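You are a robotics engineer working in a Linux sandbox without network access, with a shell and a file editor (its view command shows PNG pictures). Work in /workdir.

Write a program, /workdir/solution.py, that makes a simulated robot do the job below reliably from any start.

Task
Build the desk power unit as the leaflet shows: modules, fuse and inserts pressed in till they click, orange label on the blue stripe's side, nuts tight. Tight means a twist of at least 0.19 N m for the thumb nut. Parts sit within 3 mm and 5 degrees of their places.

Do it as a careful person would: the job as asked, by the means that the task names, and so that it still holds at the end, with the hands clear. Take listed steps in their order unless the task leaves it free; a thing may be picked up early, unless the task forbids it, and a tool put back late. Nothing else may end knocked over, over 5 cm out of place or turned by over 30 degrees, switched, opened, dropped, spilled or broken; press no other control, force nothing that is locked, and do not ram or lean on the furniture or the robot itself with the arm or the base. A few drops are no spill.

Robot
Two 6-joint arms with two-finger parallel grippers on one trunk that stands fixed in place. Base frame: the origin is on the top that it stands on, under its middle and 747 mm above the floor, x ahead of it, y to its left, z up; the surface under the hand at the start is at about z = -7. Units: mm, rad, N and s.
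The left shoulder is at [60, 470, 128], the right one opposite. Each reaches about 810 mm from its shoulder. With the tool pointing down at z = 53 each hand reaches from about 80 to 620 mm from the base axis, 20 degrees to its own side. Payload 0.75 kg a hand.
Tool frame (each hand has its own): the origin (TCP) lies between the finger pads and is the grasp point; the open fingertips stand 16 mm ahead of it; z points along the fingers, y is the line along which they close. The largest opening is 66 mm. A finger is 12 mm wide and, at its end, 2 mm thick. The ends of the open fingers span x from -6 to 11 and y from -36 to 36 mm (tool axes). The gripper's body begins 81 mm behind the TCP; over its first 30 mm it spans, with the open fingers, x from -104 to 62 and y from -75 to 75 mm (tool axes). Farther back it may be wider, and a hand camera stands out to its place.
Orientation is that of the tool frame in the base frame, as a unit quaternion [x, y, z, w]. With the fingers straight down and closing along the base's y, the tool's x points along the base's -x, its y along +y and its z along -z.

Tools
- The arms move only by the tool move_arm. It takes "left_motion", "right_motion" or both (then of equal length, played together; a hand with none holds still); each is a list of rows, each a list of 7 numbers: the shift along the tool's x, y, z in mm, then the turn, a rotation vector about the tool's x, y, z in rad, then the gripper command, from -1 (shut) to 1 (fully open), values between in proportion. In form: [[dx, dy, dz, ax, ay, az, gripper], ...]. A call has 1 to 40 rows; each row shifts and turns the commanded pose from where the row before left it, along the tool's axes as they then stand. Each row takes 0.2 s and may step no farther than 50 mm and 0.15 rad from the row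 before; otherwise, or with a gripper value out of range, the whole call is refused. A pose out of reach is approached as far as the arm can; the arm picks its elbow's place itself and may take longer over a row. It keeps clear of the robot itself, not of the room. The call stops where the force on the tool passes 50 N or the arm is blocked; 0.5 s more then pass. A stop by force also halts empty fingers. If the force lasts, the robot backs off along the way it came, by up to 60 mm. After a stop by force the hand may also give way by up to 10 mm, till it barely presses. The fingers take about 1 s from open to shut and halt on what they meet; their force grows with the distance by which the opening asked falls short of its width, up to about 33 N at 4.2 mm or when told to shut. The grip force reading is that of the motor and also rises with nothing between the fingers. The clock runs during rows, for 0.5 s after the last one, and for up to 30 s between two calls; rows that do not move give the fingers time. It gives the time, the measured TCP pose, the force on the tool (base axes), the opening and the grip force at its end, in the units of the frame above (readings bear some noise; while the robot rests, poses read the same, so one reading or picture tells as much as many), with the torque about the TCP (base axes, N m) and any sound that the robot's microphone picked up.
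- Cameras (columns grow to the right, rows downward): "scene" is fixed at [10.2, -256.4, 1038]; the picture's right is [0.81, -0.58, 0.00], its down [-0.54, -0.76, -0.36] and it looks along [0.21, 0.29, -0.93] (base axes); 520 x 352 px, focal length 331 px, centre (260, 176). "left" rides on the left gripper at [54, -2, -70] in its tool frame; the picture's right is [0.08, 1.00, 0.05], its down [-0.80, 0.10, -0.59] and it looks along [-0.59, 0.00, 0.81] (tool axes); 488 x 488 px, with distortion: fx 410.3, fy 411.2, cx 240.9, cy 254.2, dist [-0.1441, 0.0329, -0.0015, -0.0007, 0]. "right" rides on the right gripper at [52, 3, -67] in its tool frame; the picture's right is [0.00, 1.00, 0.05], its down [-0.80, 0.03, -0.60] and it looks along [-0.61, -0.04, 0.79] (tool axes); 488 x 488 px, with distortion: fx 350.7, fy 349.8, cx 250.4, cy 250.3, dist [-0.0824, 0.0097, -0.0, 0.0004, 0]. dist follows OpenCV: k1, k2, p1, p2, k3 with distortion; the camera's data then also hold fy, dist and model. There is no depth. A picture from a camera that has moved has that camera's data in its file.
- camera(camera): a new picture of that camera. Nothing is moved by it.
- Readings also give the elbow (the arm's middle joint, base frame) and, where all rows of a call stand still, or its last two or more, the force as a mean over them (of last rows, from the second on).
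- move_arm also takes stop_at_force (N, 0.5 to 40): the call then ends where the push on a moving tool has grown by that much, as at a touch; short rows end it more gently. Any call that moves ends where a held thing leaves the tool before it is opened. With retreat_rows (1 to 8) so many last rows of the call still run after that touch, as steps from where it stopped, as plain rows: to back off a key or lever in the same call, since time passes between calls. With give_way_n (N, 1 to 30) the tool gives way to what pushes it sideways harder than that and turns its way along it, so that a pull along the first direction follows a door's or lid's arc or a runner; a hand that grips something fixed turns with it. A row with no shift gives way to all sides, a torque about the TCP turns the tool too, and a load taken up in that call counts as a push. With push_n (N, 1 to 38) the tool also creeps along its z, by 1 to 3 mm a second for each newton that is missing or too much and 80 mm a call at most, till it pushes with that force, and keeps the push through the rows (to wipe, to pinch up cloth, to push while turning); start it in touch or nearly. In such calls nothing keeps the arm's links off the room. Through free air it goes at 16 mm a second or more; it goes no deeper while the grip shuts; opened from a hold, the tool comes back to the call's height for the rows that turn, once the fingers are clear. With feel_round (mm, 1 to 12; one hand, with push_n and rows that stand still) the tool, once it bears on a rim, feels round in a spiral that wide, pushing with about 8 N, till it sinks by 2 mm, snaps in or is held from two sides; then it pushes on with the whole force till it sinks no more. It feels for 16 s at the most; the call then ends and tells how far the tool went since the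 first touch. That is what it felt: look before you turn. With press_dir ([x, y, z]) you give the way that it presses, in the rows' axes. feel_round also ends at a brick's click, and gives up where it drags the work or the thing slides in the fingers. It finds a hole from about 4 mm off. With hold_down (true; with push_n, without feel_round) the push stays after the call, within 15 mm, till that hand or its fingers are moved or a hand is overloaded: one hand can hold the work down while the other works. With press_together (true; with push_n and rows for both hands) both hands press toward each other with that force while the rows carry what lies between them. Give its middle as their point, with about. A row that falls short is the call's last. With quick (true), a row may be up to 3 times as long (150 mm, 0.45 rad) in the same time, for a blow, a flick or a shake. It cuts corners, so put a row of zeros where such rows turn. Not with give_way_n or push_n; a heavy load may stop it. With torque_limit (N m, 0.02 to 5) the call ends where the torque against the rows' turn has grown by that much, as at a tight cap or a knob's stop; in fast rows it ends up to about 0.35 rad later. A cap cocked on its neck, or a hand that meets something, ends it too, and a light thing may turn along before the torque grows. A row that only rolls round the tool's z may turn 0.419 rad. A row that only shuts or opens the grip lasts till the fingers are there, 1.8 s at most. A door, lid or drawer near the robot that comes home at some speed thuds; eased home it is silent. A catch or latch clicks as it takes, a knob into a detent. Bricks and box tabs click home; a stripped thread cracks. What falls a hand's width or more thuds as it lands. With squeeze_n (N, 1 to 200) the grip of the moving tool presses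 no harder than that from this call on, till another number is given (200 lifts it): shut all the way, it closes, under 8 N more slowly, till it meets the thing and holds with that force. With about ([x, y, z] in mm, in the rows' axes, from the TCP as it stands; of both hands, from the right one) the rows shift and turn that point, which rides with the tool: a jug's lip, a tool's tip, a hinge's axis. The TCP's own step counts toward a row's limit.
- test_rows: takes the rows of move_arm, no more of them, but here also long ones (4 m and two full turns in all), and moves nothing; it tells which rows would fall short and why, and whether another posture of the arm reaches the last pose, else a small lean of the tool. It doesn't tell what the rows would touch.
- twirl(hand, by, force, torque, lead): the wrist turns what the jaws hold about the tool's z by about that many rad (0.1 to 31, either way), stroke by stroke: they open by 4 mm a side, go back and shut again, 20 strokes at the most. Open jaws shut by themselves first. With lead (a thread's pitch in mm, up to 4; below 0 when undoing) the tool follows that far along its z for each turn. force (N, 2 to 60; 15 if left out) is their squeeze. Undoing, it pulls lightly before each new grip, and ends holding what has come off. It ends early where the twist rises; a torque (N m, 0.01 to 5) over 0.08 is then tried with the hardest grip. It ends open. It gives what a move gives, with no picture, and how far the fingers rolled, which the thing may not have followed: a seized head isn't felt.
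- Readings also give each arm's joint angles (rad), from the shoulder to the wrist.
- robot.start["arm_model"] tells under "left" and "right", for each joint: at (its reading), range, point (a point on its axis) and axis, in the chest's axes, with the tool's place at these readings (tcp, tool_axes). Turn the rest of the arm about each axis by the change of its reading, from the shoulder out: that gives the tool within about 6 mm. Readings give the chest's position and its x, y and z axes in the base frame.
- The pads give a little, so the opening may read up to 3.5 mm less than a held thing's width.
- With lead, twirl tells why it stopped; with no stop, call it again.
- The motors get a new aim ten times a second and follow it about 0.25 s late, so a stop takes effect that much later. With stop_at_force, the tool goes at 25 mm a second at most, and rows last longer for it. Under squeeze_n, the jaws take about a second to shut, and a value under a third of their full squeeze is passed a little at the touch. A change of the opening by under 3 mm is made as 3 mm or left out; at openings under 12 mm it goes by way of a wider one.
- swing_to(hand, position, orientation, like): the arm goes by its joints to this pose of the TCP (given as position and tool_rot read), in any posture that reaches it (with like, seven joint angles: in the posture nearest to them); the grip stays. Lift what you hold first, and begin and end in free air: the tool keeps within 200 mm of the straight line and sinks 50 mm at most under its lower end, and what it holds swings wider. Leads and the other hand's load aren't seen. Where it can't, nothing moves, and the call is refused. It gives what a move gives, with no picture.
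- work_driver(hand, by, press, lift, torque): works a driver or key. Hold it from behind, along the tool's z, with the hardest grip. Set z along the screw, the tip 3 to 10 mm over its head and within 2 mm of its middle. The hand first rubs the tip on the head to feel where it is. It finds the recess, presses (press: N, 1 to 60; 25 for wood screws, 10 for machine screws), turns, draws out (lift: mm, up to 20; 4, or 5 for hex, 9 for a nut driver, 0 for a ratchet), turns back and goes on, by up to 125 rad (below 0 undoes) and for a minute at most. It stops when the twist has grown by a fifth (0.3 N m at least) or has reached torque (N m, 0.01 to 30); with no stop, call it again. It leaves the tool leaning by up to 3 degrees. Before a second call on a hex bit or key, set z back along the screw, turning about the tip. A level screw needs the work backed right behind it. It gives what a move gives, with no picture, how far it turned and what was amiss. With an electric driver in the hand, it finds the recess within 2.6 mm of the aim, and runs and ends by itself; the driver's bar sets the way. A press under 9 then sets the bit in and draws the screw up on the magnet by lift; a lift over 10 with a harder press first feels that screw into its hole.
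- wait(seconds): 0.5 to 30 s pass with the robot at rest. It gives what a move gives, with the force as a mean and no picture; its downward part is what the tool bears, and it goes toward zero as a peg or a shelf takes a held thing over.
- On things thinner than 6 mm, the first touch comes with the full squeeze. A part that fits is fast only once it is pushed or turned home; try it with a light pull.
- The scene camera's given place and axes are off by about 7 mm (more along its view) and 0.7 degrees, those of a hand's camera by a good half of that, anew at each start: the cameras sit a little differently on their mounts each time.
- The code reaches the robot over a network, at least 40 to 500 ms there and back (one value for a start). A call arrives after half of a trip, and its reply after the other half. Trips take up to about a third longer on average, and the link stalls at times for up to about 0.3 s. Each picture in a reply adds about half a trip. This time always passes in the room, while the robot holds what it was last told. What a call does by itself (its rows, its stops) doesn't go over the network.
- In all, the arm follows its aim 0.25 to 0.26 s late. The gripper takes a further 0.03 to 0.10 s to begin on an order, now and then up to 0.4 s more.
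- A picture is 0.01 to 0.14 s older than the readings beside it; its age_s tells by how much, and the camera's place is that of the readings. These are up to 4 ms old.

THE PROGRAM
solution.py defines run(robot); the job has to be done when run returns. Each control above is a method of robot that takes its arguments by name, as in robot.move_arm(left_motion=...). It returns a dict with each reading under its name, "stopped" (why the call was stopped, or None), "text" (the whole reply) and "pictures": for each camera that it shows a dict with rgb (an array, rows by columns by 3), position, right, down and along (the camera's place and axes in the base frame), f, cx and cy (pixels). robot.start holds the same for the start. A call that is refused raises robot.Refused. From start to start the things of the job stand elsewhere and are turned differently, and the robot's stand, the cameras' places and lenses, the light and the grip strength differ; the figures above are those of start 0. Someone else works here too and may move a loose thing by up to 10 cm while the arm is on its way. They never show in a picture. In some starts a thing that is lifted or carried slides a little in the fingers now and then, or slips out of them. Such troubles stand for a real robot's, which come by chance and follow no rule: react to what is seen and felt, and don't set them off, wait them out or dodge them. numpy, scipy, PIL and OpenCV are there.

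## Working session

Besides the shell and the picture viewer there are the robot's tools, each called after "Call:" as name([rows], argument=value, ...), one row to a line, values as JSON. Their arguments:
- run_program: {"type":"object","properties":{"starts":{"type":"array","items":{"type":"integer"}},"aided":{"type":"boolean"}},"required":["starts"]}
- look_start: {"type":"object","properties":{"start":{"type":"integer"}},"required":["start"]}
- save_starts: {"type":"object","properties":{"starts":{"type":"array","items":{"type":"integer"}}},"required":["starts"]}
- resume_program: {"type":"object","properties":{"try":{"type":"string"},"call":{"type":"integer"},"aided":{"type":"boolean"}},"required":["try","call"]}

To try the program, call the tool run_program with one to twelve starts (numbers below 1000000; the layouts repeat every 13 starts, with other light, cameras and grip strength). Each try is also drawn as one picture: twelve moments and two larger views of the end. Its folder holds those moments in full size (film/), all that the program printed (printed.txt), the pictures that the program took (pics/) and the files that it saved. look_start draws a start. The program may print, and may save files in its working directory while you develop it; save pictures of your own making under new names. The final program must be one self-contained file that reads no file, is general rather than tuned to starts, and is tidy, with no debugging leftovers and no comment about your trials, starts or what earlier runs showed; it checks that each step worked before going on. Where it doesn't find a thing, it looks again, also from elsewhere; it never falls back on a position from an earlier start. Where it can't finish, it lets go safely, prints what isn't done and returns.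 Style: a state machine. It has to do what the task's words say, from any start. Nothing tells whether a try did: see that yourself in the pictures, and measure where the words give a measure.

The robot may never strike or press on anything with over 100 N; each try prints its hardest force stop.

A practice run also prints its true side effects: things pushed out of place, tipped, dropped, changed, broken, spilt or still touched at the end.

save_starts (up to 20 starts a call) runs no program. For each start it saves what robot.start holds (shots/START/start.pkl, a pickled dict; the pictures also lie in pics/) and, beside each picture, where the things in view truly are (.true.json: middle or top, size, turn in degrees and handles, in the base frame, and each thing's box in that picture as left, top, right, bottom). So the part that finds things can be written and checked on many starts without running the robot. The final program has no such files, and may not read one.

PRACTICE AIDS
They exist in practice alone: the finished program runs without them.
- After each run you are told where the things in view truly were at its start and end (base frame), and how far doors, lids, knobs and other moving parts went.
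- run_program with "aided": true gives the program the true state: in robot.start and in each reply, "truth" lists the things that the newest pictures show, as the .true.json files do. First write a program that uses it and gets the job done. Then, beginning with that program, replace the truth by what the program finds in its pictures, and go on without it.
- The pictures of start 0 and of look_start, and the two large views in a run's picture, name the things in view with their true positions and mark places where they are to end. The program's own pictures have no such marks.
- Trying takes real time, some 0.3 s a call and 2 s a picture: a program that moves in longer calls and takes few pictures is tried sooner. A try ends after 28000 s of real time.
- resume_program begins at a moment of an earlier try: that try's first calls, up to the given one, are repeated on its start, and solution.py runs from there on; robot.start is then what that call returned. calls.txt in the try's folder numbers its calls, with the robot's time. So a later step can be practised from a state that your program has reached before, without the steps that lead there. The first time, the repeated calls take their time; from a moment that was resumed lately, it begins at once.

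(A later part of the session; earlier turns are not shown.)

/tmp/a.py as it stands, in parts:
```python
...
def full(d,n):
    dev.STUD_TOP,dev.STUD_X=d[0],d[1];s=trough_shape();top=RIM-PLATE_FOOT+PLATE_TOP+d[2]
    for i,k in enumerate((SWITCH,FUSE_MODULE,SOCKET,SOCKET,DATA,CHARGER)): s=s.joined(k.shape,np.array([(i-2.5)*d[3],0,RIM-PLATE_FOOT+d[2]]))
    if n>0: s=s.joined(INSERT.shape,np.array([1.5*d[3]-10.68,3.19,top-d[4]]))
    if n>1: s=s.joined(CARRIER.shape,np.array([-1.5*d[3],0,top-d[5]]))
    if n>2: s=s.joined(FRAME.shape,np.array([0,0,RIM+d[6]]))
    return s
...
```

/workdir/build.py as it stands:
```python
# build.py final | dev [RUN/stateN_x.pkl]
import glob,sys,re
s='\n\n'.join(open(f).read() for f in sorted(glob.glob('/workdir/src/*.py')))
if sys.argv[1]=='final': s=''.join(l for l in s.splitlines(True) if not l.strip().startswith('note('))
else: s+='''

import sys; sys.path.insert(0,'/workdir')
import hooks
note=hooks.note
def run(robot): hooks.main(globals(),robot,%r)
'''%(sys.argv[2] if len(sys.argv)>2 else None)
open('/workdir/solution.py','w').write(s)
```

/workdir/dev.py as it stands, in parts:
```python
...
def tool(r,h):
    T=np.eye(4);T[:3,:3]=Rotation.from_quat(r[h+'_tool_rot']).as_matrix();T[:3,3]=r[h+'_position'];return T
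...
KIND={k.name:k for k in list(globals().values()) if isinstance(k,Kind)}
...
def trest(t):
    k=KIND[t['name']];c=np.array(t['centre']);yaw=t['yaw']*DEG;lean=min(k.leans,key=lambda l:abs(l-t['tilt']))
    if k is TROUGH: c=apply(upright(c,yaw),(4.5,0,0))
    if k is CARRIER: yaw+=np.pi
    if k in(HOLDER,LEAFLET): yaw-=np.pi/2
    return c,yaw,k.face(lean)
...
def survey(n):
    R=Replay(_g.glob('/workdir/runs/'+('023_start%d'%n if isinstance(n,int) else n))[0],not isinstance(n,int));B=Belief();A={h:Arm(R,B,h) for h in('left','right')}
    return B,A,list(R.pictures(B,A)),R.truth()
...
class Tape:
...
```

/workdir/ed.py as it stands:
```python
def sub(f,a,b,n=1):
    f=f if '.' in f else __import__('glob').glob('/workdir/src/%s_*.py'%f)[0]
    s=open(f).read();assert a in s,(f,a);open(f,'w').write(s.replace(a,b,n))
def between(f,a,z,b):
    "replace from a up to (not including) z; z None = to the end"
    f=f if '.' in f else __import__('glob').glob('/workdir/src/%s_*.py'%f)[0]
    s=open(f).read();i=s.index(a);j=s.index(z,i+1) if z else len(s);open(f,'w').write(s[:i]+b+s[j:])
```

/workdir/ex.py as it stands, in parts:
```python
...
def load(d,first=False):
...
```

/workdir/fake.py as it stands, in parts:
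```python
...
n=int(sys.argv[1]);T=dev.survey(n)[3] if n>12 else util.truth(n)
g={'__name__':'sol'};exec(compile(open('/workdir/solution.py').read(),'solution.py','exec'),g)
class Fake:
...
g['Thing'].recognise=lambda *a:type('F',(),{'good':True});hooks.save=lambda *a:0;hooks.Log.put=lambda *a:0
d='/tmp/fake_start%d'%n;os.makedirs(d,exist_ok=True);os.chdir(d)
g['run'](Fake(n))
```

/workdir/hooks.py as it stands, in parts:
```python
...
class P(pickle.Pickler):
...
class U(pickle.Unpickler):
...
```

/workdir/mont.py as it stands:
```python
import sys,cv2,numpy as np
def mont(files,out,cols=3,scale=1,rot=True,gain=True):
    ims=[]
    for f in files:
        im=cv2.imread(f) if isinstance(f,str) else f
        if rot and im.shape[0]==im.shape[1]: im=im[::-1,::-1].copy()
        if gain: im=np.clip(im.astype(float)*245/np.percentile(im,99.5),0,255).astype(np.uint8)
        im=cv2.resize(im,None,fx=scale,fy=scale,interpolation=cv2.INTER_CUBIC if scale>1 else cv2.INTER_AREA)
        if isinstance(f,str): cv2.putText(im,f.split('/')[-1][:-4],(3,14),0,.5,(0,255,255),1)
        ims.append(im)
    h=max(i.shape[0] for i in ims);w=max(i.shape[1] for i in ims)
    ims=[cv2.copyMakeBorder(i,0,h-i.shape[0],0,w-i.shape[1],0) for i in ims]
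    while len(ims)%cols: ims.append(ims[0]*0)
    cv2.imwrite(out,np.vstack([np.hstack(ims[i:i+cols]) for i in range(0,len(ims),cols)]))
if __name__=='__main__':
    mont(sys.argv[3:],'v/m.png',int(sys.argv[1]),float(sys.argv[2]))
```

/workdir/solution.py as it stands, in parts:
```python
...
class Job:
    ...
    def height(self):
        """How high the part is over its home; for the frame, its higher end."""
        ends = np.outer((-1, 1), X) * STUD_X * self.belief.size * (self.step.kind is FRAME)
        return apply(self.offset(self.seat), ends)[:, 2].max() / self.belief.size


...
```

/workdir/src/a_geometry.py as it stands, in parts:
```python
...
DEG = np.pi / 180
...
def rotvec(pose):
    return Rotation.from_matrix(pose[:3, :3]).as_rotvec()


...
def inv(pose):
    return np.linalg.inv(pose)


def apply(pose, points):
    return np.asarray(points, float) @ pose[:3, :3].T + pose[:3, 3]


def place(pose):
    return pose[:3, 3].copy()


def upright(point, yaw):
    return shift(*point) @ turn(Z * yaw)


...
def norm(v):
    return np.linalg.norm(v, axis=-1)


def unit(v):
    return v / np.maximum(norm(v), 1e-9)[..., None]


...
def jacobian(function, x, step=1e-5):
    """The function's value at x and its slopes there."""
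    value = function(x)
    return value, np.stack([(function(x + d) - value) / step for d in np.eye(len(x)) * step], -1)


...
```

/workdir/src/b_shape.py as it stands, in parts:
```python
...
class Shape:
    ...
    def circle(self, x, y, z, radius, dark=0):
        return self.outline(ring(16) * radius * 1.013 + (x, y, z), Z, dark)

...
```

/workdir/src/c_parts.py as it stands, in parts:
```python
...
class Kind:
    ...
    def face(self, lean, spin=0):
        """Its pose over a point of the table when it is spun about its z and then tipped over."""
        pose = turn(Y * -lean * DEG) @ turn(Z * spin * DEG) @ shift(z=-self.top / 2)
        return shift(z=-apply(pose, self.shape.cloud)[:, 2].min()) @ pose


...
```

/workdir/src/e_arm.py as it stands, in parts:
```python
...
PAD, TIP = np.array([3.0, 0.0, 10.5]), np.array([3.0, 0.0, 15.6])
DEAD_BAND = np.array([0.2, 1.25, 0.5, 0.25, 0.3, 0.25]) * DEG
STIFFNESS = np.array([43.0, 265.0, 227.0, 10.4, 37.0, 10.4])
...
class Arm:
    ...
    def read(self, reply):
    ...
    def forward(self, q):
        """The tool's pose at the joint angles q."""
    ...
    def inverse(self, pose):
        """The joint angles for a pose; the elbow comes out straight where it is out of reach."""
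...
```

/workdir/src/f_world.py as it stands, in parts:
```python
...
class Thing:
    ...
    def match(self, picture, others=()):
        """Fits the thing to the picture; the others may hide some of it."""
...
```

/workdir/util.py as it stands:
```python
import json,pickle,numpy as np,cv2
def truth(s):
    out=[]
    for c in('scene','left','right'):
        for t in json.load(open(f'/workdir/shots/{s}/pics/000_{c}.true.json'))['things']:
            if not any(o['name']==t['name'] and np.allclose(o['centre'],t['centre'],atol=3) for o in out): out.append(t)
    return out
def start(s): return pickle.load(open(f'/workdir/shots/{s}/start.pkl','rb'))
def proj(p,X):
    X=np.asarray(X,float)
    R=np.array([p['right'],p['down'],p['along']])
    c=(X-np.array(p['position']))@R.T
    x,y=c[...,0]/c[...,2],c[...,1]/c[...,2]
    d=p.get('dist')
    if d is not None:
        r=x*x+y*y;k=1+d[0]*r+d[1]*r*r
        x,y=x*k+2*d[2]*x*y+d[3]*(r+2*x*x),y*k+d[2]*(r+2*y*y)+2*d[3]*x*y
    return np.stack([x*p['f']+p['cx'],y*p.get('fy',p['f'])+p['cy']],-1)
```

```bash
cd /workdir && cat > t11.py <<'E'
# presses per part
import glob,re,sys
for d in sorted(glob.glob('runs/02[679]_*')+glob.glob('runs/03*')) if len(sys.argv)<3 else sorted(glob.glob('runs/%s*'%sys.argv[2])):
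    try: out=open(d+'/out.txt').read()
    except: continue
    for blk in re.split(r'== choose ',out)[1:]:
        if not blk.startswith(sys.argv[1]): continue
        s=''
        for l in blk.splitlines():
            m=re.match(r'  (check|in|felt|down) h([-\d.]+)',l)
            if m: s+=' %s%s'%(m[1][0],m[2])
            m=re.match(r'  push \[\s*([-\d.]+)\s+([-\d.]+)\s+([-\d.]+)',l)
            if m: s+=' [%d]'%float(m[3])
            if 'snap' in l: s+=' SNAP'
        print(d[5:],s)
E
python t11.py "fuse c"
```

```text
026_start40  d19.3 f15.2 i23.2 d14.2 i18.4 d15.2 i13.1 i6.7 c5.4 [15] [25] SNAP [25] [30] c0.7
026_start42  d19.7 f13.0 i12.5 i6.7 c5.1 [16] [23] SNAP [30] [41] c0.8
026_start43  d15.8 f10.0 i9.2 i8.6 c6.3 [18] SNAP [23] [29] c1.0
026_start44  d18.7 f11.3 i3.9 c5.5 SNAP [15] [19] c0.7
026_start45  d18.6 SNAP f2.4 c1.2
026_start46  d13.8 i12.1 i5.0 c4.1 SNAP [15] [21] c0.3
026_start47  d20.0 f9.3 i7.3 i6.5 c5.3 SNAP [15] [20] c0.8
026_start48  d17.4 f8.8 i6.8 i6.4 c5.4 SNAP [12] [16] c0.6
026_start49  d18.7 f10.9 i5.7 c4.3 SNAP [13] [17] c0.2
026_start50  d14.7 i7.4 i6.4 c5.4 [19] [25] [28] [5] c5.5 [16] [26] [27] [39] SNAP [44] c1.4
027_start1010  d19.1 f6.9 i6.8 i6.3 c5.3 SNAP [13] [17] c0.6
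027_start1012  d19.4 f7.0 i7.0 i7.0 c4.9 SNAP [16] [19] c1.5
027_start51  d18.6 f13.6 i13.7 i12.8 d20.0 f14.2 i14.2 i6.8 c5.2 [22] SNAP [28] [26] c0.5
027_start52  d19.5 f12.2 i7.0 i5.1 c4.4 [16] SNAP [18] [23] c0.5
027_start54  d15.5 i9.7 i6.5 c4.9 [19] SNAP [22] [24] c0.2
027_start58  d15.5 i14.0 i13.5 d15.8 i11.4 i12.2 d18.8 f4.9 c3.3 SNAP [14] [21] c0.3
029_start105  d19.5 f5.7 c4.5 SNAP [6] [8] [17] c0.7
029_start108  d18.9 f6.3 i6.3 c4.9 SNAP [13] [17] c0.3
029_start109  d19.5 f13.5 i7.8 i6.7 c5.1 [20] SNAP [23] [30] c0.4
029_start110  d18.7 f7.7 i9.9 f13.8 f37.2 SNAP d23.3 d21.7 d15.2 i8.5 i8.0 c5.0 [21] [25] SNAP [35] c0.6
029_start111  d18.8 f5.2 c5.3 SNAP [11] [19] c0.7
029_start112  d18.3 f9.5 i6.2 i4.4 c4.3 SNAP [17] [19] c0.8
029_start113  d16.7 f7.4 i7.0 c6.5 [21] SNAP [24] [28] c0.8
029_start114  d14.9 i9.4 i7.0 c5.2 [16] SNAP [24] [23] c0.6
029_start115  d18.3 f13.5 i12.7 f7.2 i7.2 c5.6 [15] [27] [32] [41] c5.5 [19] [25] [34] [39] [3] c5.1 [22] [24] [28] [38] [4] c3.0 c1.4 [11] SNAP [18] [20] c-0.3
029_start116  d19.2 f12.5 i7.7 i6.3 c5.1 SNAP [15] [21] c0.8
030_start118  d18.7 f6.3 i5.9 c5.0 SNAP [17] [16] c0.4
030_start119  d19.1 f11.9 i8.9 i7.2 c6.4 [17] SNAP [21] [30] c0.8
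030_start120  d18.8 f12.5 i10.9 SNAP f2.5 c1.1
030_start121  d20.1 f5.6 c4.5 SNAP [13] [18] c0.4
030_start122  d13.5 i4.6 c4.1 SNAP [17] [19] c-0.1
030_start123  d16.1 i7.1 i6.5 c5.2 SNAP [12] [17] c0.3
030_start124  d19.3 d16.0 i6.4 i6.3 c5.5 SNAP [13] [14] [19] c0.1
030_start125  d18.9 f12.9 i9.4 i6.6 i5.9 c4.8 [21] [26] SNAP [33] c0.5
030_start128  d14.1 i12.6 f7.0 i7.0 c6.7 [16] [26] [31] [40] [5] c3.8 [18] [32] [38] [5] c3.4 [19] [32] [35] [41] c3.1 c2.8 [18] [20] SNAP [29] c-0.7
030_start136  d14.6 i13.5 f7.2 i7.2 c6.2 [17] [25] SNAP [26] [32] c0.8
```

```bash
cd /workdir && cat dev.py | head -60; cat > t12.py <<'E'
# t12.py RUN from to : joint torques and the side force that the wrist joints show
from dev import *
import sys,dev,glob,re
run=sys.argv[1];a,b=map(int,sys.argv[2:4]);T=Tape(run);hooks.G=vars(dev);hooks.R=T
f=sorted(glob.glob('runs/%s/state*_check.pkl'%run))[0];j=hooks.U(open(f,'rb')).load()
for i in range(a,b):
    n,k,r=T.L[i]
    if n!='move_arm': continue
    h='left' if 'left_motion' in k else 'right';arm=j.arms[h=='right'];P=tool(r,h);q=arm.inverse(P)
    _,J=jacobian(lambda q:np.r_[place(arm.forward(q))/1000,rotvec(arm.forward(q)@inv(P))],q)
    F=np.array(r.get(h+'_mean force',r[h+'_contact_force']));W=np.r_[r[h+'_contact_force'],r[h+'_ft_torque']];tau=J.T@W
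    _,L=jacobian(lambda q:apply(arm.forward(q),TIP)/1000,q)
    w=1/(STIFFNESS*DEAD_BAND/2+0.05);Ft=np.linalg.lstsq(L.T*w[:,None],tau*w,rcond=None)[0]
    out=unit((place(P)-arm.shoulder)*(1,1,0))
    print(i,'F',W[:3].round(0),'T',*W[3:].round(2),'tau',*tau.round(2),'| radial %.1f tang %.1f up %.1f'%(Ft@out,Ft@np.cross(Z,out),Ft[2]),'tip',apply(P,TIP).round(1),'lean %.1f'%(np.arcsin(P[:3,2]@out)/DEG),r.get('heard') or '')
E
python t12.py 030_start128 533 606
```

```text
# dev: load the src modules into one namespace
import glob as _g,sys as _s
_s.path.insert(0,'/workdir')
for _f in sorted(_g.glob('/workdir/src/*.py')): exec(compile(open(_f).read(),_f,'exec'),globals())
def note(*a): pass
def wrap(angle, period=2 * np.pi): return (angle + period / 2) % period - period / 2
from ex import load
from mont import mont
import util,pickle,time
np.set_printoptions(precision=2,suppress=True,linewidth=170)
def draw(pic,items,k=2,crop=None,im=None):
    g=np.clip(pic.rgb*245/np.percentile(pic.rgb,99.5),0,255).astype(np.uint8)[:,:,::-1]
    im=cv2.resize(g,None,fx=k,fy=k,interpolation=cv2.INTER_CUBIC);P=[]
    for i,(sh,view) in enumerate(items):
        t=Trace(pic,sh,view,spacing=4);P.append(t.pixels)
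        for u in t.pixels: cv2.circle(im,tuple((((u+.5)*k-.5)*16).astype(int)),14,[(0,255,0),(255,0,255),(0,255,255),(255,255,0)][i%4],-1,cv2.LINE_AA,4)
    if crop and len(P[0]):
        c=np.clip((P[0].mean(0)*k).astype(int),crop*k//2,np.array(im.shape[1::-1])-crop*k//2).astype(int);r=int(crop*k//2)
        im=im[c[1]-r:c[1]+r,c[0]-r:c[0]+r]
    return im
def tool(r,h):
    T=np.eye(4);T[:3,:3]=Rotation.from_quat(r[h+'_tool_rot']).as_matrix();T[:3,3]=r[h+'_position'];return T
def dimfit(make,d,dsig,obs,rounds=4,reach=4):
    """obs: list of [pic, viewfn(x), x, priorfn]; joint fit of dims d and per-picture x"""
    d=np.array(d,float);d0=d.copy();dsig=np.array(dsig,float)
    for it in range(rounds):
        sh=make(d);shs=[make(d+e) for e in np.eye(len(d))*1e-3]
        H=np.diag(1/dsig**2);g=(d0-d)/dsig**2;Q=[]
        blur=max(.8,reach/2*.6**it)
        for o in obs:
            pic,vf,x,pr=o[:4]
            v=vf(x);t=Trace(pic,sh,v,spacing=4).search(int(max(3,blur*2.5)));eye=place(inv(v))
            if len(t.points)<5: continue
            def mv(s):
                e=s.edges_from(eye)[t.index];P=e[:,:3]+(e[:,3:6]-e[:,:3])*t.part[:,None]
                return ((pic.project(apply(v,P))-t.pixels)*t.across).sum(1)
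            Jd=np.stack([mv(s)/1e-3 for s in shs],1)
            m,Jx=jacobian(lambda y:t.moved(vf(y)),x);p,Jp=jacobian(pr,x)
            r,w=t.pull(m,blur)
            A=Jx.T@(w[:,None]*Jx)+Jp.T@Jp;B=Jx.T@(w[:,None]*Jd);a=Jx.T@(w*r)-Jp.T@p
            H+=Jd.T@(w[:,None]*Jd)-B.T@np.linalg.solve(A,B);g+=Jd.T@(w*r)-B.T@np.linalg.solve(A,a)
            Q.append((o,A,B,a,t.support(v).mean()))
        s=np.linalg.solve(H,g);d+=s
        for o,A,B,a,_ in Q: o[2]=o[2]+np.linalg.solve(A,a-B@s)
    print('dims',d,'\n  +-',np.sqrt(np.diag(inv(H))),'q %.2f'%np.mean([q[-1] for q in Q]))
    return d
def plot(series,w=500,h=330,title=''):
    im=np.full((h,w,3),255,np.uint8);A=np.vstack([np.c_[x,y] for x,y in series]);lo,hi=A.min(0),A.max(0);hi=np.maximum(hi,lo+1e-6)
    f=lambda P:np.c_[35+(P[:,0]-lo[0])/(hi[0]-lo[0])*(w-45),h-20-(P[:,1]-lo[1])/(hi[1]-lo[1])*(h-35)].astype(np.int32)
    for t in np.linspace(0,1,5):
        v=lo+(hi-lo)*t;u=f(v[None])[0];cv2.line(im,(35,u[1]),(w,u[1]),(220,)*3);cv2.putText(im,'%.2f'%v[1],(0,u[1]),0,.35,0);cv2.putText(im,'%.1f'%v[0],(u[0]-15,h-5),0,.35,0)
    for i,(x,y) in enumerate(series):
        c=[(200,0,0),(0,0,220),(0,150,0),(200,0,200),(0,140,200),(0,0,0)][i%6];P=f(np.c_[x,y]);cv2.polylines(im,[P],False,c,1,cv2.LINE_AA)
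        for u in P: cv2.circle(im,tuple(u),2,c,-1)
    cv2.putText(im,title,(40,12),0,.45,0);return im
KIND={k.name:k for k in list(globals().values()) if isinstance(k,Kind)}
def tpose(t):
    T=upright(t['centre'],t['yaw']*DEG)
    if t['name']=='socket trough': T=T@shift(4.5)
    if t['tilt']>60: T=T@turn(Y*t['tilt']*DEG*(-1 if t['name'][0]=='n' else 1))
533 F [ -7. -10.  -3.] T 0.11 0.05 0.02 tau 0.37 1.69 3.52 0.09 2.5 -0.01 | radial -11.5 tang 0.7 up -1.4 tip [375.4   8.   90.8] lean 10.8 
535 F [-4. -7. -1.] T 0.2 -0.04 -0.06 tau -0.19 0.56 1.98 -0.03 1.48 0.06 | radial -7.1 tang -0.2 up 0.6 tip [373.6   6.9  76.8] lean 10.1 
536 F [ 0. -2.  2.] T -0.16 0.15 0.0 tau -0.6 -0.93 -0.13 -0.15 0.44 0.02 | radial -2.6 tang -1.0 up 2.8 tip [374.6   7.8  76.3] lean 10.3 
537 F [ -6. -10.   0.] T 0.08 0.03 0.04 tau -0.29 0.37 2.59 -0.12 2.23 -0.03 | radial -10.6 tang -0.4 up 0.7 tip [374.6   7.8  76.3] lean 10.2 
538 F [ -7. -11.  -1.] T 0.11 0.02 0.04 tau -0.09 0.94 3.09 -0.06 2.42 -0.03 | radial -11.4 tang -0.1 up -0.2 tip [375.1   9.2  76.5] lean 10.3 
539 F [-5. -8. -2.] T 0.22 -0.01 -0.01 tau 0.08 1.45 2.63 0.06 1.68 0.02 | radial -7.8 tang 0.3 up -0.9 tip [373.7   9.7  77.5] lean 10.3 
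540 F [ 2.  3. 14.] T -0.34 0.15 0.04 tau -0.01 -7.92 -5.29 0.17 -0.92 -0.02 | radial 2.0 tang -0.1 up 13.1 tip [374.1  10.8  76.2] lean 10.9 
541 F [-5. -6. 16.] T 0.12 -0.09 -0.02 tau 0.28 -9.15 -3.74 0.28 0.84 0.01 | radial -6.7 tang 0.5 up 16.2 tip [372.5   8.3  73.8] lean 10.4 
542 F [ 0.  4. 26.] T -0.09 0.11 -0.05 tau 1.05 -15.08 -9.56 0.78 -1.55 0.07 | radial 2.8 tang 1.9 up 27.0 tip [372.3   8.2  73.4] lean 10.4 
543 F [ 0.  5. 31.] T 0.06 -0.1 -0.05 tau 1.29 -17.91 -11.41 0.79 -2.04 0.03 | radial 4.6 tang 2.2 up 30.4 tip [372.1   8.3  73.2] lean 10.4 
544 F [ 3. 10. 41.] T -0.03 -0.22 -0.06 tau 1.66 -23.67 -16.02 0.89 -3.55 0.02 | radial 10.3 tang 2.7 up 38.6 tip [371.7   8.4  72.9] lean 10.3 
545 F [2. 4. 5.] T -0.05 0.17 0.01 tau 0.35 -2.94 -2.58 0.29 -0.9 0.02 | radial 3.3 tang 0.7 up 6.0 tip [371.8   8.3  73.3] lean 10.4 
546 F [ 0.  2. -4.] T 0.18 -0.03 0.0 tau 0.59 2.22 0.76 0.24 -0.47 0.0 | radial 2.8 tang 1.1 up -3.8 tip [370.8   7.1  86.2] lean 9.7 
547 F [ 3.  6. -2.] T -0.03 0.02 0.0 tau 0.16 0.89 -0.79 0.06 -1.18 0.0 | radial 5.9 tang 0.3 up -1.9 tip [370.8   7.1  86.3] lean 9.7 
548 F [10. 14.  1.] T -0.23 0.07 0.03 tau -0.18 -0.57 -3.75 -0.01 -3.14 -0.02 | radial 14.9 tang -0.4 up -0.3 tip [374.    5.1  91.8] lean 10.5 
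550 F [ 1.  2. -3.] T 0.2 -0.1 -0.03 tau 0.2 1.21 0.16 0.09 -0.57 0.02 | radial 3.0 tang 0.4 up -2.1 tip [373.2   4.2  91.8] lean 10.3 
551 F [-4. -6. -0.] T -0.12 0.14 -0.01 tau -0.19 0.41 1.86 -0.06 1.66 0.03 | radial -8.0 tang -0.3 up 0.7 tip [375.5   8.7  88.9] lean 11.0 
553 F [-0.  0.  4.] T -0.1 0.18 0.01 tau 0.31 -1.99 -1.06 0.24 0.07 0.02 | radial -1.2 tang 0.6 up 4.9 tip [375.2   9.7  76.6] lean 10.6 
554 F [-4. -7.  1.] T 0.13 -0.17 -0.01 tau -0.02 -0.24 1.44 -0.11 1.35 -0.02 | radial -6.3 tang -0.1 up -0.3 tip [374.6   7.7  73.5] lean 10.1 
555 F [ -7. -10.   1.] T 0.06 -0.15 -0.04 tau 0.09 -0.35 2.22 -0.1 2.18 0.01 | radial -10.3 tang 0.1 up 0.2 tip [374.6   7.7  73.4] lean 9.9 
556 F [ 3.  5. 10.] T -0.2 0.2 0.02 tau -0.08 -5.61 -4.34 0.19 -1.2 0.01 | radial 3.9 tang -0.1 up 10.6 tip [375.1   8.1  73.5] lean 10.3 
557 F [2. 2. 8.] T -0.16 0.02 -0.01 tau -0.46 -4.68 -3.32 -0.09 -0.77 0.01 | radial 2.4 tang -0.9 up 7.6 tip [375.5   8.6  73.5] lean 10.2 
558 F [5. 7. 7.] T -0.29 0.08 -0.01 tau -0.34 -4.22 -4.13 -0.03 -1.65 0.01 | radial 6.6 tang -0.7 up 6.3 tip [375.4   8.7  73.7] lean 11.2 
559 F [ 2.  4. 18.] T -0.08 -0.03 0.07 tau 0.1 -10.48 -7.11 0.2 -1.54 -0.08 | radial 4.2 tang 0.1 up 17.0 tip [374.8   8.   73.4] lean 11.1 
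560 F [-5. -8. 18.] T -0.01 -0.11 0.0 tau -0.03 -9.8 -3.77 0.07 1.14 -0.02 | radial -8.4 tang -0.2 up 16.6 tip [374.7   8.   73.4] lean 11.2 
561 F [ 8. 13. 32.] T -0.32 0.06 0.01 tau 0.03 -18.88 -14.16 0.35 -3.91 -0.02 | radial 12.8 tang -0.1 up 31.3 tip [374.7   8.1  73.2] lean 11.1 
562 F [-2. -0. 22.] T 0.04 -0.3 -0.01 tau 0.79 -12.68 -7.28 0.28 -0.8 -0.04 | radial 0.3 tang 1.1 up 19.4 tip [374.4   8.   73.2] lean 11.0 
563 F [11. 16. 39.] T -0.16 0.02 0.04 tau -0.13 -22.95 -17.41 0.38 -5.04 -0.05 | radial 16.8 tang -0.3 up 38.5 tip [374.3   8.2  72.8] lean 11.1 
564 F [4. 6. 6.] T -0.18 0.19 0.01 tau -0.11 -3.33 -3.32 0.1 -1.33 0.01 | radial 5.1 tang -0.1 up 6.4 tip [374.2   8.1  73.2] lean 11.1 
565 F [ 2.  3. -5.] T 0.18 -0.07 0.03 tau 0.35 2.63 0.73 0.11 -0.71 -0.03 | radial 4.2 tang 0.6 up -4.9 tip [373.2   6.9  87. ] lean 10.3 
566 F [ 1.  2. -5.] T 0.19 -0.1 0.01 tau -0.08 2.42 0.89 -0.05 -0.46 -0.02 | radial 2.9 tang -0.1 up -4.5 tip [373.6   7.3  88.3] lean 10.5 
567 F [ 8. 12. -1.] T -0.07 -0.09 -0.02 tau 0.08 0.19 -2.76 0.0 -2.72 0.0 | radial 13.2 tang 0.0 up -2.4 tip [373.9   4.   89.2] lean 10.0 
569 F [ 7. 12. -1.] T 0.02 -0.11 -0.03 tau 0.11 0.06 -2.82 0.05 -2.76 0.01 | radial 13.3 tang 0.1 up -1.8 tip [374.    4.   89.3] lean 9.9 
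570 F [-6. -9.  0.] T -0.12 0.16 0.0 tau 0.35 0.45 2.58 0.12 2.33 0.03 | radial -11.1 tang 0.7 up 0.7 tip [374.9   9.4  88.3] lean 11.1 
572 F [1. 1. 3.] T -0.17 0.05 0.02 tau -0.06 -1.47 -1.01 -0.04 -0.14 -0.02 | radial 0.3 tang -0.2 up 2.0 tip [374.    8.9  75.2] lean 10.8 
573 F [ 0.  1. 13.] T -0.33 0.18 0.05 tau 0.19 -7.24 -4.36 0.21 -0.37 -0.03 | radial -0.5 tang 0.3 up 12.5 tip [375.    9.6  73.4] lean 11.1 
574 F [-4. -5. 20.] T 0.08 0.08 -0.03 tau 0.4 -11.03 -5.06 0.46 0.57 0.05 | radial -6.4 tang 0.8 up 21.1 tip [374.5   8.8  73. ] lean 10.8 
575 F [-6. -8. 18.] T 0.09 0.02 0.06 tau 0.09 -9.86 -3.72 0.22 1.22 -0.05 | radial -9.0 tang 0.2 up 18.2 tip [374.3   8.8  73. ] lean 11.0 
576 F [ 6. 11. 32.] T -0.32 0.14 0.01 tau 0.44 -18.7 -13.47 0.51 -3.35 -0.0 | radial 10.2 tang 0.7 up 31.8 tip [374.2   8.9  72.8] lean 10.9 
577 F [-6. -7. 22.] T 0.09 -0.08 -0.01 tau 0.4 -12.17 -5.22 0.32 0.9 0.0 | radial -8.1 tang 0.7 up 21.5 tip [373.8   9.1  72.6] lean 10.9 
578 F [ 1.  4. 33.] T 0.19 0.03 0.0 tau 0.58 -18.96 -12.03 0.67 -2.17 0.02 | radial 4.2 tang 1.2 up 33.9 tip [373.5   9.2  72.4] lean 11.0 
579 F [-4. -3. 27.] T 0.19 0.06 0.0 tau 0.69 -15.49 -8.14 0.63 -0.22 0.02 | radial -4.1 tang 1.4 up 28.6 tip [373.4   9.1  72.4] lean 11.1 
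580 F [ 8. 14. 41.] T -0.2 0.21 0.02 tau 0.41 -23.74 -17.11 0.65 -4.34 0.01 | radial 13.0 tang 0.8 up 41.6 tip [373.5   9.1  72.3] lean 11.0 
581 F [-3. -5.  1.] T -0.1 -0.02 0.02 tau 0.05 -0.23 1.16 -0.09 1.24 -0.03 | radial -5.8 tang 0.0 up -0.2 tip [374.9  11.5  77.1] lean 11.2 
582 F [-3. -4. -3.] T 0.2 -0.03 -0.01 tau -0.08 1.66 1.89 -0.01 0.89 0.01 | radial -3.9 tang -0.0 up -1.8 tip [373.3   9.6  87.4] lean 10.3 
583 F [3. 4. 1.] T -0.13 0.15 0.05 tau 0.12 -0.51 -1.29 0.12 -0.88 -0.03 | radial 3.9 tang 0.2 up 1.4 tip [373.6  10.1  87.6] lean 10.4 
584 F [ 9. 13.  0.] T -0.22 0.05 -0.02 tau -0.12 -0.42 -3.49 -0.01 -2.99 0.02 | radial 14.2 tang -0.3 up -0.6 tip [374.    3.8  84.2] lean 9.7 
586 F [ 1.  2. -4.] T 0.12 -0.15 0.03 tau 0.3 2.04 0.6 -0.0 -0.58 -0.05 | radial 3.5 tang 0.4 up -4.8 tip [374.7  -0.9 119.3] lean 9.3 
587 F [6. 2. 2.] T 0.03 -0.19 0.02 tau 0.11 -0.01 -1.86 0.08 -1.36 -0.03 | radial 6.3 tang 0.3 up 1.8 tip [ 297.  -402.4  226. ] lean 2.4 
589 F [ -8. -11.  -1.] T 0.08 -0.16 0.0 tau 0.43 0.95 3.08 -0.04 2.55 -0.03 | radial -11.6 tang 0.6 up -2.6 tip [393.    1.8  85.7] lean 9.2 
591 F [-5. -8. -1.] T 0.06 -0.04 0.0 tau -0.02 0.99 2.34 -0.09 1.82 -0.01 | radial -8.4 tang -0.0 up -1.3 tip [393.    1.9  85.7] lean 9.1 
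592 F [ 8. 11. -0.] T -0.07 0.15 0.04 tau -0.19 -0.27 -2.86 0.08 -2.52 -0.02 | radial 11.7 tang -0.2 up 0.8 tip [375.2   7.7  77.9] lean 9.6 
594 F [ 7. 10.  0.] T -0.23 0.07 0.0 tau -0.31 -0.5 -2.61 -0.09 -2.1 0.0 | radial 9.9 tang -0.6 up -0.3 tip [375.7   9.3  74.4] lean 10.3 
595 F [ 9. 14. -0.] T -0.24 0.01 0.02 tau -0.05 -0.15 -3.48 -0.04 -3.06 -0.03 | radial 14.8 tang -0.2 up -2.3 tip [374.7   7.4  74.1] lean 10.3 
596 F [ 4.  4. -3.] T -0.03 -0.07 0.0 tau -0.54 1.35 -0.47 -0.26 -1.11 -0.01 | radial 5.8 tang -1.0 up -3.6 tip [374.7   7.4  74.1] lean 10.3 
597 F [ 1.  1. -3.] T 0.01 -0.14 0.0 tau -0.36 1.57 0.54 -0.26 -0.3 -0.03 | radial 2.2 tang -0.7 up -4.4 tip [374.1   8.5  75.9] lean 10.6 
598 F [-1. -3.  5.] T -0.12 0.19 0.05 tau -0.13 -2.66 -0.84 0.08 0.6 -0.02 | radial -4.0 tang -0.1 up 6.2 tip [374.7  10.7  72.7] lean 11.1 
599 F [ 3.  5. 18.] T -0.07 0.17 0.01 tau 0.06 -10.47 -7.33 0.39 -1.72 0.02 | radial 4.7 tang 0.2 up 19.4 tip [373.9  10.3  72.5] lean 10.8 
600 F [-6. -7. 14.] T 0.02 -0.06 0.0 tau 0.76 -7.66 -2.66 0.35 1.17 -0.01 | radial -7.7 tang 1.3 up 13.2 tip [374.    9.5  72.2] lean 10.7 
601 F [-5. -4. 20.] T 0.17 -0.03 -0.01 tau 1.21 -11.43 -5.55 0.68 0.24 0.01 | radial -4.6 tang 2.2 up 20.6 tip [373.6   9.4  71.7] lean 10.7 
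602 F [-3. -4. 19.] T 0.08 -0.02 -0.02 tau 0.27 -10.83 -5.41 0.34 0.12 0.02 | radial -3.9 tang 0.5 up 19.5 tip [373.5   9.5  71.4] lean 10.5 
603 F [ 4.  8. 30.] T 0.17 0.07 0.02 tau 0.75 -17.67 -12.24 0.74 -2.96 0.0 | radial 8.6 tang 1.5 up 31.4 tip [373.4   9.6  68.8] lean 10.5 snap
604 F [-4. -6. -2.] T 0.09 -0.2 0.0 tau 0.14 1.29 2.19 -0.15 1.33 -0.04 | radial -5.6 tang 0.1 up -3.8 tip [374.7  13.2  75.1] lean 11.2 
605 F [ 1.  1. -4.] T 0.19 -0.05 0.01 tau -0.08 1.94 0.7 -0.01 -0.4 -0.01 | radial 2.4 tang -0.1 up -3.0 tip [373.1  11.1  83.5] lean 10.3 
```

```bash
cd /workdir; for s in 121 122 123 124 136; do echo "=== $s"; grep -n -B9 -A7 TROUBLE runs/030_start$s/out.txt | cut -c1-170; done
```

```text
=== 121
131-== choose socket module call 187 t331 cpu40
132-== plan socket module call 187 t331 cpu40
133-  leg right pitch 30 cost 6.3 [ 187.5 -347.5   31.3] sq 1 
134-== inspect socket module call 187 t331 cpu40
135-   id | socket module | 1.52@187,-338,0 y117 l0  | 1.50@187,-340,0 y117 l0  | 1.07@190,-342,0 y24 l180 
136-   #191 socket mo q0.93 c1.00 x0.7 n103  
137-== pick socket module call 191 t340 cpu41
138-   #193 socket mo q0.88 c0.99 x0.5 n177  
139-   ! 196   ["right hand out of reach, approached as far as the arm can: row 2 (row 2: the arm would meet the robot's body; short by 5.0 mm and 0.0 rad)"]
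140:TROUBLE the right hand did not get where it was sent
141-== recover socket module call 196 t350 cpu42
142-   id | socket trough | 1.12@336,5,0 y-91 l0 {0/0:84.0 0/180:67.5} | 1.09@336,10,0 y-93 l0  | 1.08@333,-35,0 y-93 l0 
143-   #199 socket tr q0.66 c0.94 x0.8 n162  
144-== plan socket module call 199 t355 cpu42
145-  leg right pitch 30 cost 7.9 [ 191.  -337.1   32.2]  None (array([ 130., -165.]), np.float64(2.6179938779914944), 0, 0)
146-== inspect socket module call 199 t355 cpu43
147-   id | socket module | 1.52@187,-338,0 y117 l0  | 1.49@186,-340,0 y117 l0  | 1.14@189,-342,0 y117 l180 
=== 122
156-== bring socket module call 213 t394 cpu40
157-   slid 0.7110685968458048 0.7400052658282823 [ 8.2  5.6 -0.  -0.   0.  -0. ]
158-   #217 socket tr q0.74 c1.00 x1.7 n150  
159-== enter socket module call 218 t404 cpu41
160-   slid 0.2329796336583971 0.7214571835253414 [ 0.4  0.  10.9 -0.5  2.7 -0.3]
161-   #219 socket mo q0.72 c0.56 x2.6 n222  
162-   #219 socket tr q0.79 c1.00 x0.4 n184  
163-   slid 0.14320179170495417 0.46504841380344114 [ -0.3   0.1   4.2  -0.2 -13.5   0.6]
164-   #221 socket mo q0.47 c0.35 x2.2 n195  
165:TROUBLE the socket module has shifted in the fingers
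166-== recover socket module call 221 t407 cpu42
167-   #226 socket mo q0.40 c0.25 x0.4 n195  BAD
168-   id | socket trough | 1.23@365,0,0 y91 l0 {0/0:70.2 0/180:59.3} | 1.20@365,5,0 y89 l0  | 1.18@365,50,0 y89 l0 
169-   #231 socket tr q0.75 c0.97 x0.9 n134  
170-== plan socket module call 231 t427 cpu43
171-  leg left pitch 0 cost 2.0 [570.8 329.7  41.8] sq 0 
172-== inspect socket module call 231 t427 cpu43
=== 123
458-== enter thumb nut call 601 t1135 cpu125
459-   #602 thumb nut q0.82 c0.74 x0.3 n59  
460-   #602 socket tr q0.67 c1.00 x0.5 n590  
461-   #604 thumb nut q0.87 c0.72 x0.2 n59  
462-   #604 socket tr q0.64 c1.00 x0.7 n565  
463-   #609 thumb nut q0.86 c0.74 x0.1 n59  
464-   #609 socket tr q0.65 c1.00 x0.5 n582  
465-  down h12.7 [ 2.2  0.6 12.3 -0.1 -1.   0.1] 
466-   #613 thumb nut q0.60 c0.94 x1.0 n58  
467:TROUBLE the thumb nut has shifted in the fingers
468-== recover thumb nut call 613 t1154 cpu127
469-   #616 thumb nut q0.54 c1.00 x1.4 n59  
470-   id | socket trough | 1.11@341,39,0 y-82 l0 {0/0:78.8 0/180:66.8} | 1.09@346,33,0 y-81 l0  | 1.09@352,-11,0 y-81 l0 
471-   #621 socket tr q0.75 c0.85 x2.7 n255  
472-== plan thumb nut call 621 t1170 cpu128
473-  leg left pitch 0 cost 2.0 [399.6 447.3  10.2] sq 0 
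474-== inspect thumb nut call 621 t1170 cpu129
=== 124
357-== enter fuse carrier call 451 t786 cpu77
358-   #452 fuse carr q0.76 c1.00 x0.6 n15  
359-   #452 socket tr q0.79 c0.73 x0.6 n247  
360-   #454 fuse carr q0.70 c1.00 x0.1 n15  
361-   #454 socket tr q0.73 c0.76 x0.6 n289  
362-   #459 fuse carr q0.66 c1.00 x0.1 n14  
363-   #459 socket tr q0.70 c0.84 x0.5 n318  
364-  down h19.3 [-1.1  4.3 20.   0.3  2.9 -0.4] 
365-   #466 fuse carr q0.46 c1.00 x1.6 n14  
366:TROUBLE the fuse carrier has shifted in the fingers
367-== recover fuse carrier call 466 t823 cpu78
368-   slid 0.6756550882323263 0.813445535905569 [-0.8 -0.   0.6 -0.1 -2.3 -0.1]
369-   #469 fuse carr q0.81 c0.94 x0.4 n15  
370-   id | socket trough | 1.14@380,-60,0 y-93 l0 {0/0:88.4 0/180:72.6} | 1.12@385,-60,0 y-92 l0  | 1.10@386,-14,0 y-92 l0 
371-   #474 socket tr q0.70 c0.89 x1.7 n275  
372-== plan fuse carrier call 474 t842 cpu79
373-  leg left pitch -46 cost 8.7 [137.7  13.4   7.8] sq 9 
=== 136
401-== inspect cover frame call 541 t1099 cpu84
402-   id | cover frame | 1.11@204,-53,0 y134 l0  | 1.09@200,-76,0 y133 l0  | 0.89
403-   #544 cover fra q0.84 c0.42 x0.9 n284  
404-== pick cover frame call 544 t1107 cpu84
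405-   #546 cover fra q0.84 c0.02 x0.5 n266  
406-gap 54.3 54.668874684956684 [-0.7  2.3  1.5  0.   0.  -0. ]
407-   #551 cover fra q0.81 c0.10 x0.3 n253  
408-== bring cover frame call 551 t1120 cpu84
409-   ! 552 stopped in row 5 (left hand): the held thing left the tool; the commanded pose is now the measured one  
410:TROUBLE the cover frame slipped out of the fingers
411-== recover cover frame call 552 t1123 cpu85
412-   id | socket trough | 0.99@383,34,0 y-82 l0 {0/0:72.3 0/180:58.4} | 0.75
413-   #556 socket tr q0.68 c0.82 x1.9 n176  
414-== plan cover frame call 556 t1134 cpu85
415-== hunt cover frame call 556 t1134 cpu85
416-   id | cover frame | 1.44@189,-64,0 y134 l0  | 0.95
417-   #566 cover fra q0.83 c0.72 x0.6 n272  
```

```bash
cd /workdir && sed -n 60,140p dev.py; cat > t13.py <<'E'
from dev import *
import dev,collections
G=collections.defaultdict(list);P=[]
for n in range(13,25):
    T=[t for t in dev.survey(n)[3] if t['name'] in KIND]
    C=[]
    for t in T:
        c,y,_=dev.trest(t);k=KIND[t['name']];C.append(apply(upright((*c[:2],0),y)@k.face(k.leans[0]),k.shape.cloud)[:,:2])
    for i,t in enumerate(T):
        k=KIND[t['name']]
        if k.length<60:
            P.append((*t['centre'][:2],k.length>40,min(norm(np.array(t['centre'][:2])-(60,s*470)) for s in(-1,1))))
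            for j,u in enumerate(T):
                if j!=i: G['mod' if k.length>40 else 'small',u['name'] if KIND[u['name']].length>60 else 'mod' if KIND[u['name']].length>40 else 'small'].append(cKDTree(C[i]).query(C[j])[0].min())
for k,v in G.items(): print(k,np.sort(v)[:5].round())
P=np.array(P);print(np.sort(P[P[:,2]>0,3]).round()[[0,1,2,3,-4,-3,-2,-1]],np.sort(P[P[:,2]==0,3]).round()[[0,1,2,3,-4,-3,-2,-1]])
im=np.full((760,1300,3),255,np.uint8)
for x,y,m,_ in P: cv2.circle(im,(int(650-y),int(730-x)),12 if m else 5,(0,0,200) if m else (200,0,0),-1)
for s in(-1,1): cv2.circle(im,(650-s*470,670),70,0,2);cv2.circle(im,(650-s*470,670),600,0,1)
cv2.imwrite('v/lay.png',cv2.resize(im,None,fx=.6,fy=.6,interpolation=cv2.INTER_AREA))
E
python t13.py
```

```text
    if t['tilt']>60: T=T@turn(Y*t['tilt']*DEG*(-1 if t['name'][0]=='n' else 1))
    return T@shift(z=-t['size'][2]/2)
def trest(t):
    k=KIND[t['name']];c=np.array(t['centre']);yaw=t['yaw']*DEG;lean=min(k.leans,key=lambda l:abs(l-t['tilt']))
    if k is TROUGH: c=apply(upright(c,yaw),(4.5,0,0))
    if k is CARRIER: yaw+=np.pi
    if k in(HOLDER,LEAFLET): yaw-=np.pi/2
    return c,yaw,k.face(lean)
class Replay:
    def __init__(s,d,first=False): s.L=load(d,first);s.start=s.L[0][2]
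    def camera(s,camera): return s.now
    def truth(s):
        out=[]
        for n,k,r in s.L:
            for t in r.get('truth',[]):
                if not any(o['name']==t['name'] and np.allclose(o['centre'],t['centre'],atol=6) for o in out): out.append(t)
        return out
    def pictures(s,B,arms):
        for n,k,r in s.L:
            if n=='note': s.note=k
            elif n=='camera':
                s.now=r;yield overview(s.camera('scene'),B) if k['camera']=='scene' else arms[k['camera']].snap(True)
            else:
                for a in arms.values():
                    if a.name+'_motion' in k or k.get('hand')==a.name: a.read(r)
def survey(n):
    R=Replay(_g.glob('/workdir/runs/'+('023_start%d'%n if isinstance(n,int) else n))[0],not isinstance(n,int));B=Belief();A={h:Arm(R,B,h) for h in('left','right')}
    return B,A,list(R.pictures(B,A)),R.truth()
import hooks,os,functools
class Tape:
    "Tape(run).at(call) -> job (last checkpoint, tracked up to the call), picture"
    def __init__(s,run):
        s.d=_g.glob('/workdir/runs/%s'%run)[0];s.L=[];f=open(s.d+'/log.pkl','rb')
        while True:
            try: s.L.append(pickle.load(f))
            except Exception: break
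        s.states=sorted((int(os.path.basename(p)[5:].split('_')[0]),os.path.getmtime(p),p) for p in _g.glob(s.d+'/state*.pkl'));s.start=s.L[0][2]
        w=open(s.d+'/out.txt').readline().split();s.L=[('x',{},{})]*int(w[w.index('call')+1])+s.L
    def camera(s,camera):
        p=s.now['pictures'][camera];return {'pictures':{camera:{**p,'rgb':cv2.imdecode(p['rgb'],1)}}}
    def cams(s,a,b): return [i for i in range(a,min(b+1,len(s.L))) if s.L[i][0]=='camera']
    def truth(s,call,name): return [t for t in s.L[call][2].get('truth',[]) if t['name']==name]
    def at(s,call,track=True):
        n,_,p=[x for x in s.states if x[0]<call][-1];hooks.G=globals();hooks.R=s;j=hooks.U(open(p,'rb')).load()
        for t in j.bench.things:
            if t is not j.trough: t.shape=t.kind.shape
        for i in range(n+1,call+1):
            nm,k,r=s.L[i];s.now=r
            for a in j.arms:
                if a.name+'_motion' in k: a.read(r)
                if k.get('camera')==a.name:
                    pic=a.snap()
                    if track and j.trough.share_in(pic)>.05: j.trough.track(pic,j.bench.things)
            if k.get('camera')=='scene': pic=overview(s.camera('scene'),j.belief)
        return j,pic
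('mod', 'socket trough') [24. 24. 27. 32. 33.]
('mod', 'cover frame') [33. 34. 43. 44. 49.]
('mod', 'mod') [19. 19. 24. 24. 26.]
('mod', 'small') [20. 21. 25. 26. 38.]
('mod', 'parts holder') [30. 48. 54. 59. 61.]
('mod', 'leaflet') [29. 30. 39. 42. 49.]
('small', 'socket trough') [20. 21. 31. 34. 35.]
('small', 'cover frame') [25. 35. 39. 47. 50.]
('small', 'mod') [20. 21. 25. 26. 38.]
('small', 'small') [21. 21. 24. 24. 27.]
('small', 'parts holder') [24. 27. 35. 35. 42.]
('small', 'leaflet') [16. 27. 42. 43. 45.]
[153. 174. 178. 178. 551. 562. 577. 599.] [151. 165. 166. 167. 602. 606. 613. 637.]
```

View /workdir/v/lay.png

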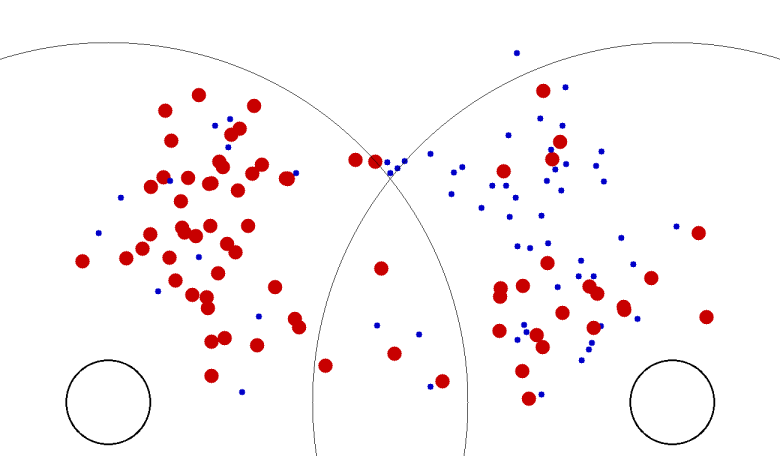

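```bash
cd /workdir && python - <<'E'
s=open('fake.py').read()
s=s.replace("g={'__name__'","""SEED=int(sys.argv[2]) if len(sys.argv)>2 else 0
if SEED:
    import pickle
    from dev import KIND,apply,upright,cKDTree
    if not os.path.exists('/tmp/spots.pkl'): pickle.dump([(t['name'],t['centre'][:2]) for m in range(13,25) for t in dev.survey(m)[3] if t['name'] in KIND and KIND[t['name']].length<60],open('/tmp/spots.pkl','wb'))
    S=pickle.load(open('/tmp/spots.pkl','rb'));rng=np.random.default_rng(SEED)
    def foot(t): c,y,_=dev.trest(t);k=KIND[t['name']];return apply(upright((*c[:2],0),y)@k.face(k.leans[0]),k.shape.cloud)[:,:2]
    T=[dict(t) for t in T if t['name'] in KIND];C=[foot(t) for t in T if KIND[t['name']].length>60]+[np.array([[x,y] for x in(-45,0,45) for y in(-45,0,45)])]
    for t in T:
        if KIND[t['name']].length>60: continue
        pool=[p for m,p in S if (KIND[m].length>40)==(KIND[t['name']].length>40)]
        while True:
            p=pool[rng.integers(len(pool))]+rng.normal(0,30,2);t['centre']=[*p,t['centre'][2]];t['yaw']=rng.uniform(-180,180)
            r=min(norm(p-(60,s*470)) for s in(-1,1))
            if 150<r<640 and min(abs(p-(60,s*470)).max() for s in(-1,1))>135 and cKDTree(np.vstack(C)).query(foot(t))[0].min()>19: break
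        C.append(foot(t))
g={'__name__'""").replace("d='/tmp/fake_start%d'%n","d='/tmp/fake%s_start%d'%(SEED or '',n)")
open('fake.py','w').write(s)
E
export OMP_NUM_THREADS=1 OPENBLAS_NUM_THREADS=1; python fake.py 13 1 | tail -3; time (for i in $(seq 2 36); do echo $((13 + i % 12)) $i; done | timeout 520 xargs -P2 -L1 sh -c 'python fake.py $0 $1 2>&1 | sort | uniq -c | sed "s/^/$0 $1 /"')
```

```text
real	8m40.007s
user	16m40.281s
sys	0m4.518s
```

```bash
cd /workdir && cat > t14.py <<'E'
import glob,re
for d in sorted(glob.glob('/tmp/fake[0-9]*_start*'),key=lambda d:int(d[9:].split('_')[0])):
    out=open(d+'/out.txt').read();bad=[]
    for blk in re.split(r'== choose ',out)[1:]:
        L=re.findall(r'leg (\w+) pitch ([-\d]+) cost ([\d.]+) \[(.*?)\]',blk)
        if L and (float(L[0][2])>17 or len(L)>3): bad.append((blk[:8],len(L),L[0]))
    print(d[5:],out.splitlines()[-1][:24],out.count('TROUBLE'),out.count('  leg'),*bad)
E
python t14.py
```

```text
fake1_start13 END left 0 cpu 29 0 16 ('fuse car', 2, ('right', '30', '20.7', ' 569.7 -237.5    8.9'))
fake2_start15 END left 0 cpu 27 0 15 ('network ', 2, ('left', '-0', '17.6', '434.  181.8  12.2'))
fake3_start16 END left 0 cpu 37 0 18
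fake4_start17 END left 0 cpu 27 0 14
fake5_start18 END left 0 cpu 29 0 15 ('network ', 2, ('left', '-25', '23.3', '463.3 -27.2  12.9')) ('fuse car', 1, ('right', '-46', '20.8', ' 491.1 -258.    10.8'))
fake6_start19 END left 0 cpu 33 0 16 ('network ', 2, ('right', '35', '18.1', ' 157.  -322.2    8.6'))
fake7_start20 END left 0 cpu 23 0 15
fake8_start21 END left 0 cpu 34 0 16
fake9_start22 END left 0 cpu 36 0 18 ('network ', 2, ('right', '-0', '18.1', ' 426.  -145.7   12.3'))
fake10_start23 END left 0 cpu 27 0 16
fake11_start24 END left 0 cpu 32 0 17
fake12_start13 END left 0 cpu 31 0 17
fake13_start14 END left 0 cpu 28 0 17 ('network ', 2, ('right', '15', '18.9', ' 601.9 -301.1   10.9'))
fake14_start15 END left 0 cpu 17 0 13
fake15_start16 END left 0 cpu 33 0 16
fake16_start17 END left 0 cpu 28 0 13
fake17_start18 END left 0 cpu 28 0 15
fake18_start19 END left 0 cpu 32 0 15
fake19_start20 END left 0 cpu 21 0 14
fake20_start21 END left 0 cpu 35 0 15
fake21_start22 END left 0 cpu 38 0 18
fake22_start23 END left 0 cpu 17 0 12
fake23_start24 END left 0 cpu 33 0 16
fake24_start13 END left 0 cpu 24 0 15
fake25_start14 END left 0 cpu 34 0 19
fake26_start15 END left 0 cpu 24 0 15
fake27_start16 END left 0 cpu 35 0 16 ('network ', 2, ('left', '20', '18.4', '462.4  25.1  11.1'))
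fake28_start17 END left 0 cpu 34 0 15 ('network ', 2, ('left', '20', '20.2', '454.8 193.9  10.4'))
fake29_start18 END left 0 cpu 27 0 15
fake30_start19 END left 0 cpu 35 0 17
fake31_start20 END left 0 cpu 21 0 13
fake32_start21 END left 0 cpu 34 0 15
fake33_start22 END left 0 cpu 25 0 15
fake34_start23 END left 0 cpu 24 0 14
fake35_start24 END left 0 cpu 31 0 16 ('network ', 2, ('right', '30', '23.0', ' 578.8 -351.8    9.4'))
fake36_start13 == relay network insert  0 10 ('network ', 1, ('left', '25', '20.4', '82.6 -7.3 10.2'))
```

```bash
cd /workdir && python - <<'E'
from ed import sub
sub('i',"self.fastenings > 2 and self.height() < 1","self.fastenings > 6 and self.height() < 1")
E
python build.py dev && python fake.py 20 && tail -1 /tmp/fake_start20/out.txt && python build.py final && python -m py_compile solution.py && (python -m pyflakes solution.py 2>&1 | head); grep -n "note(\|hooks\|open(\|truth" solution.py; awk 'length>120' solution.py | wc -l; wc -l solution.py; rm -rf old/src_v7; cp -r src old/src_v7; cp solution.py old/final_v7.py
```

```text
END left 0 cpu 24
python3.13: No module named pyflakes
0
1912 solution.py
```

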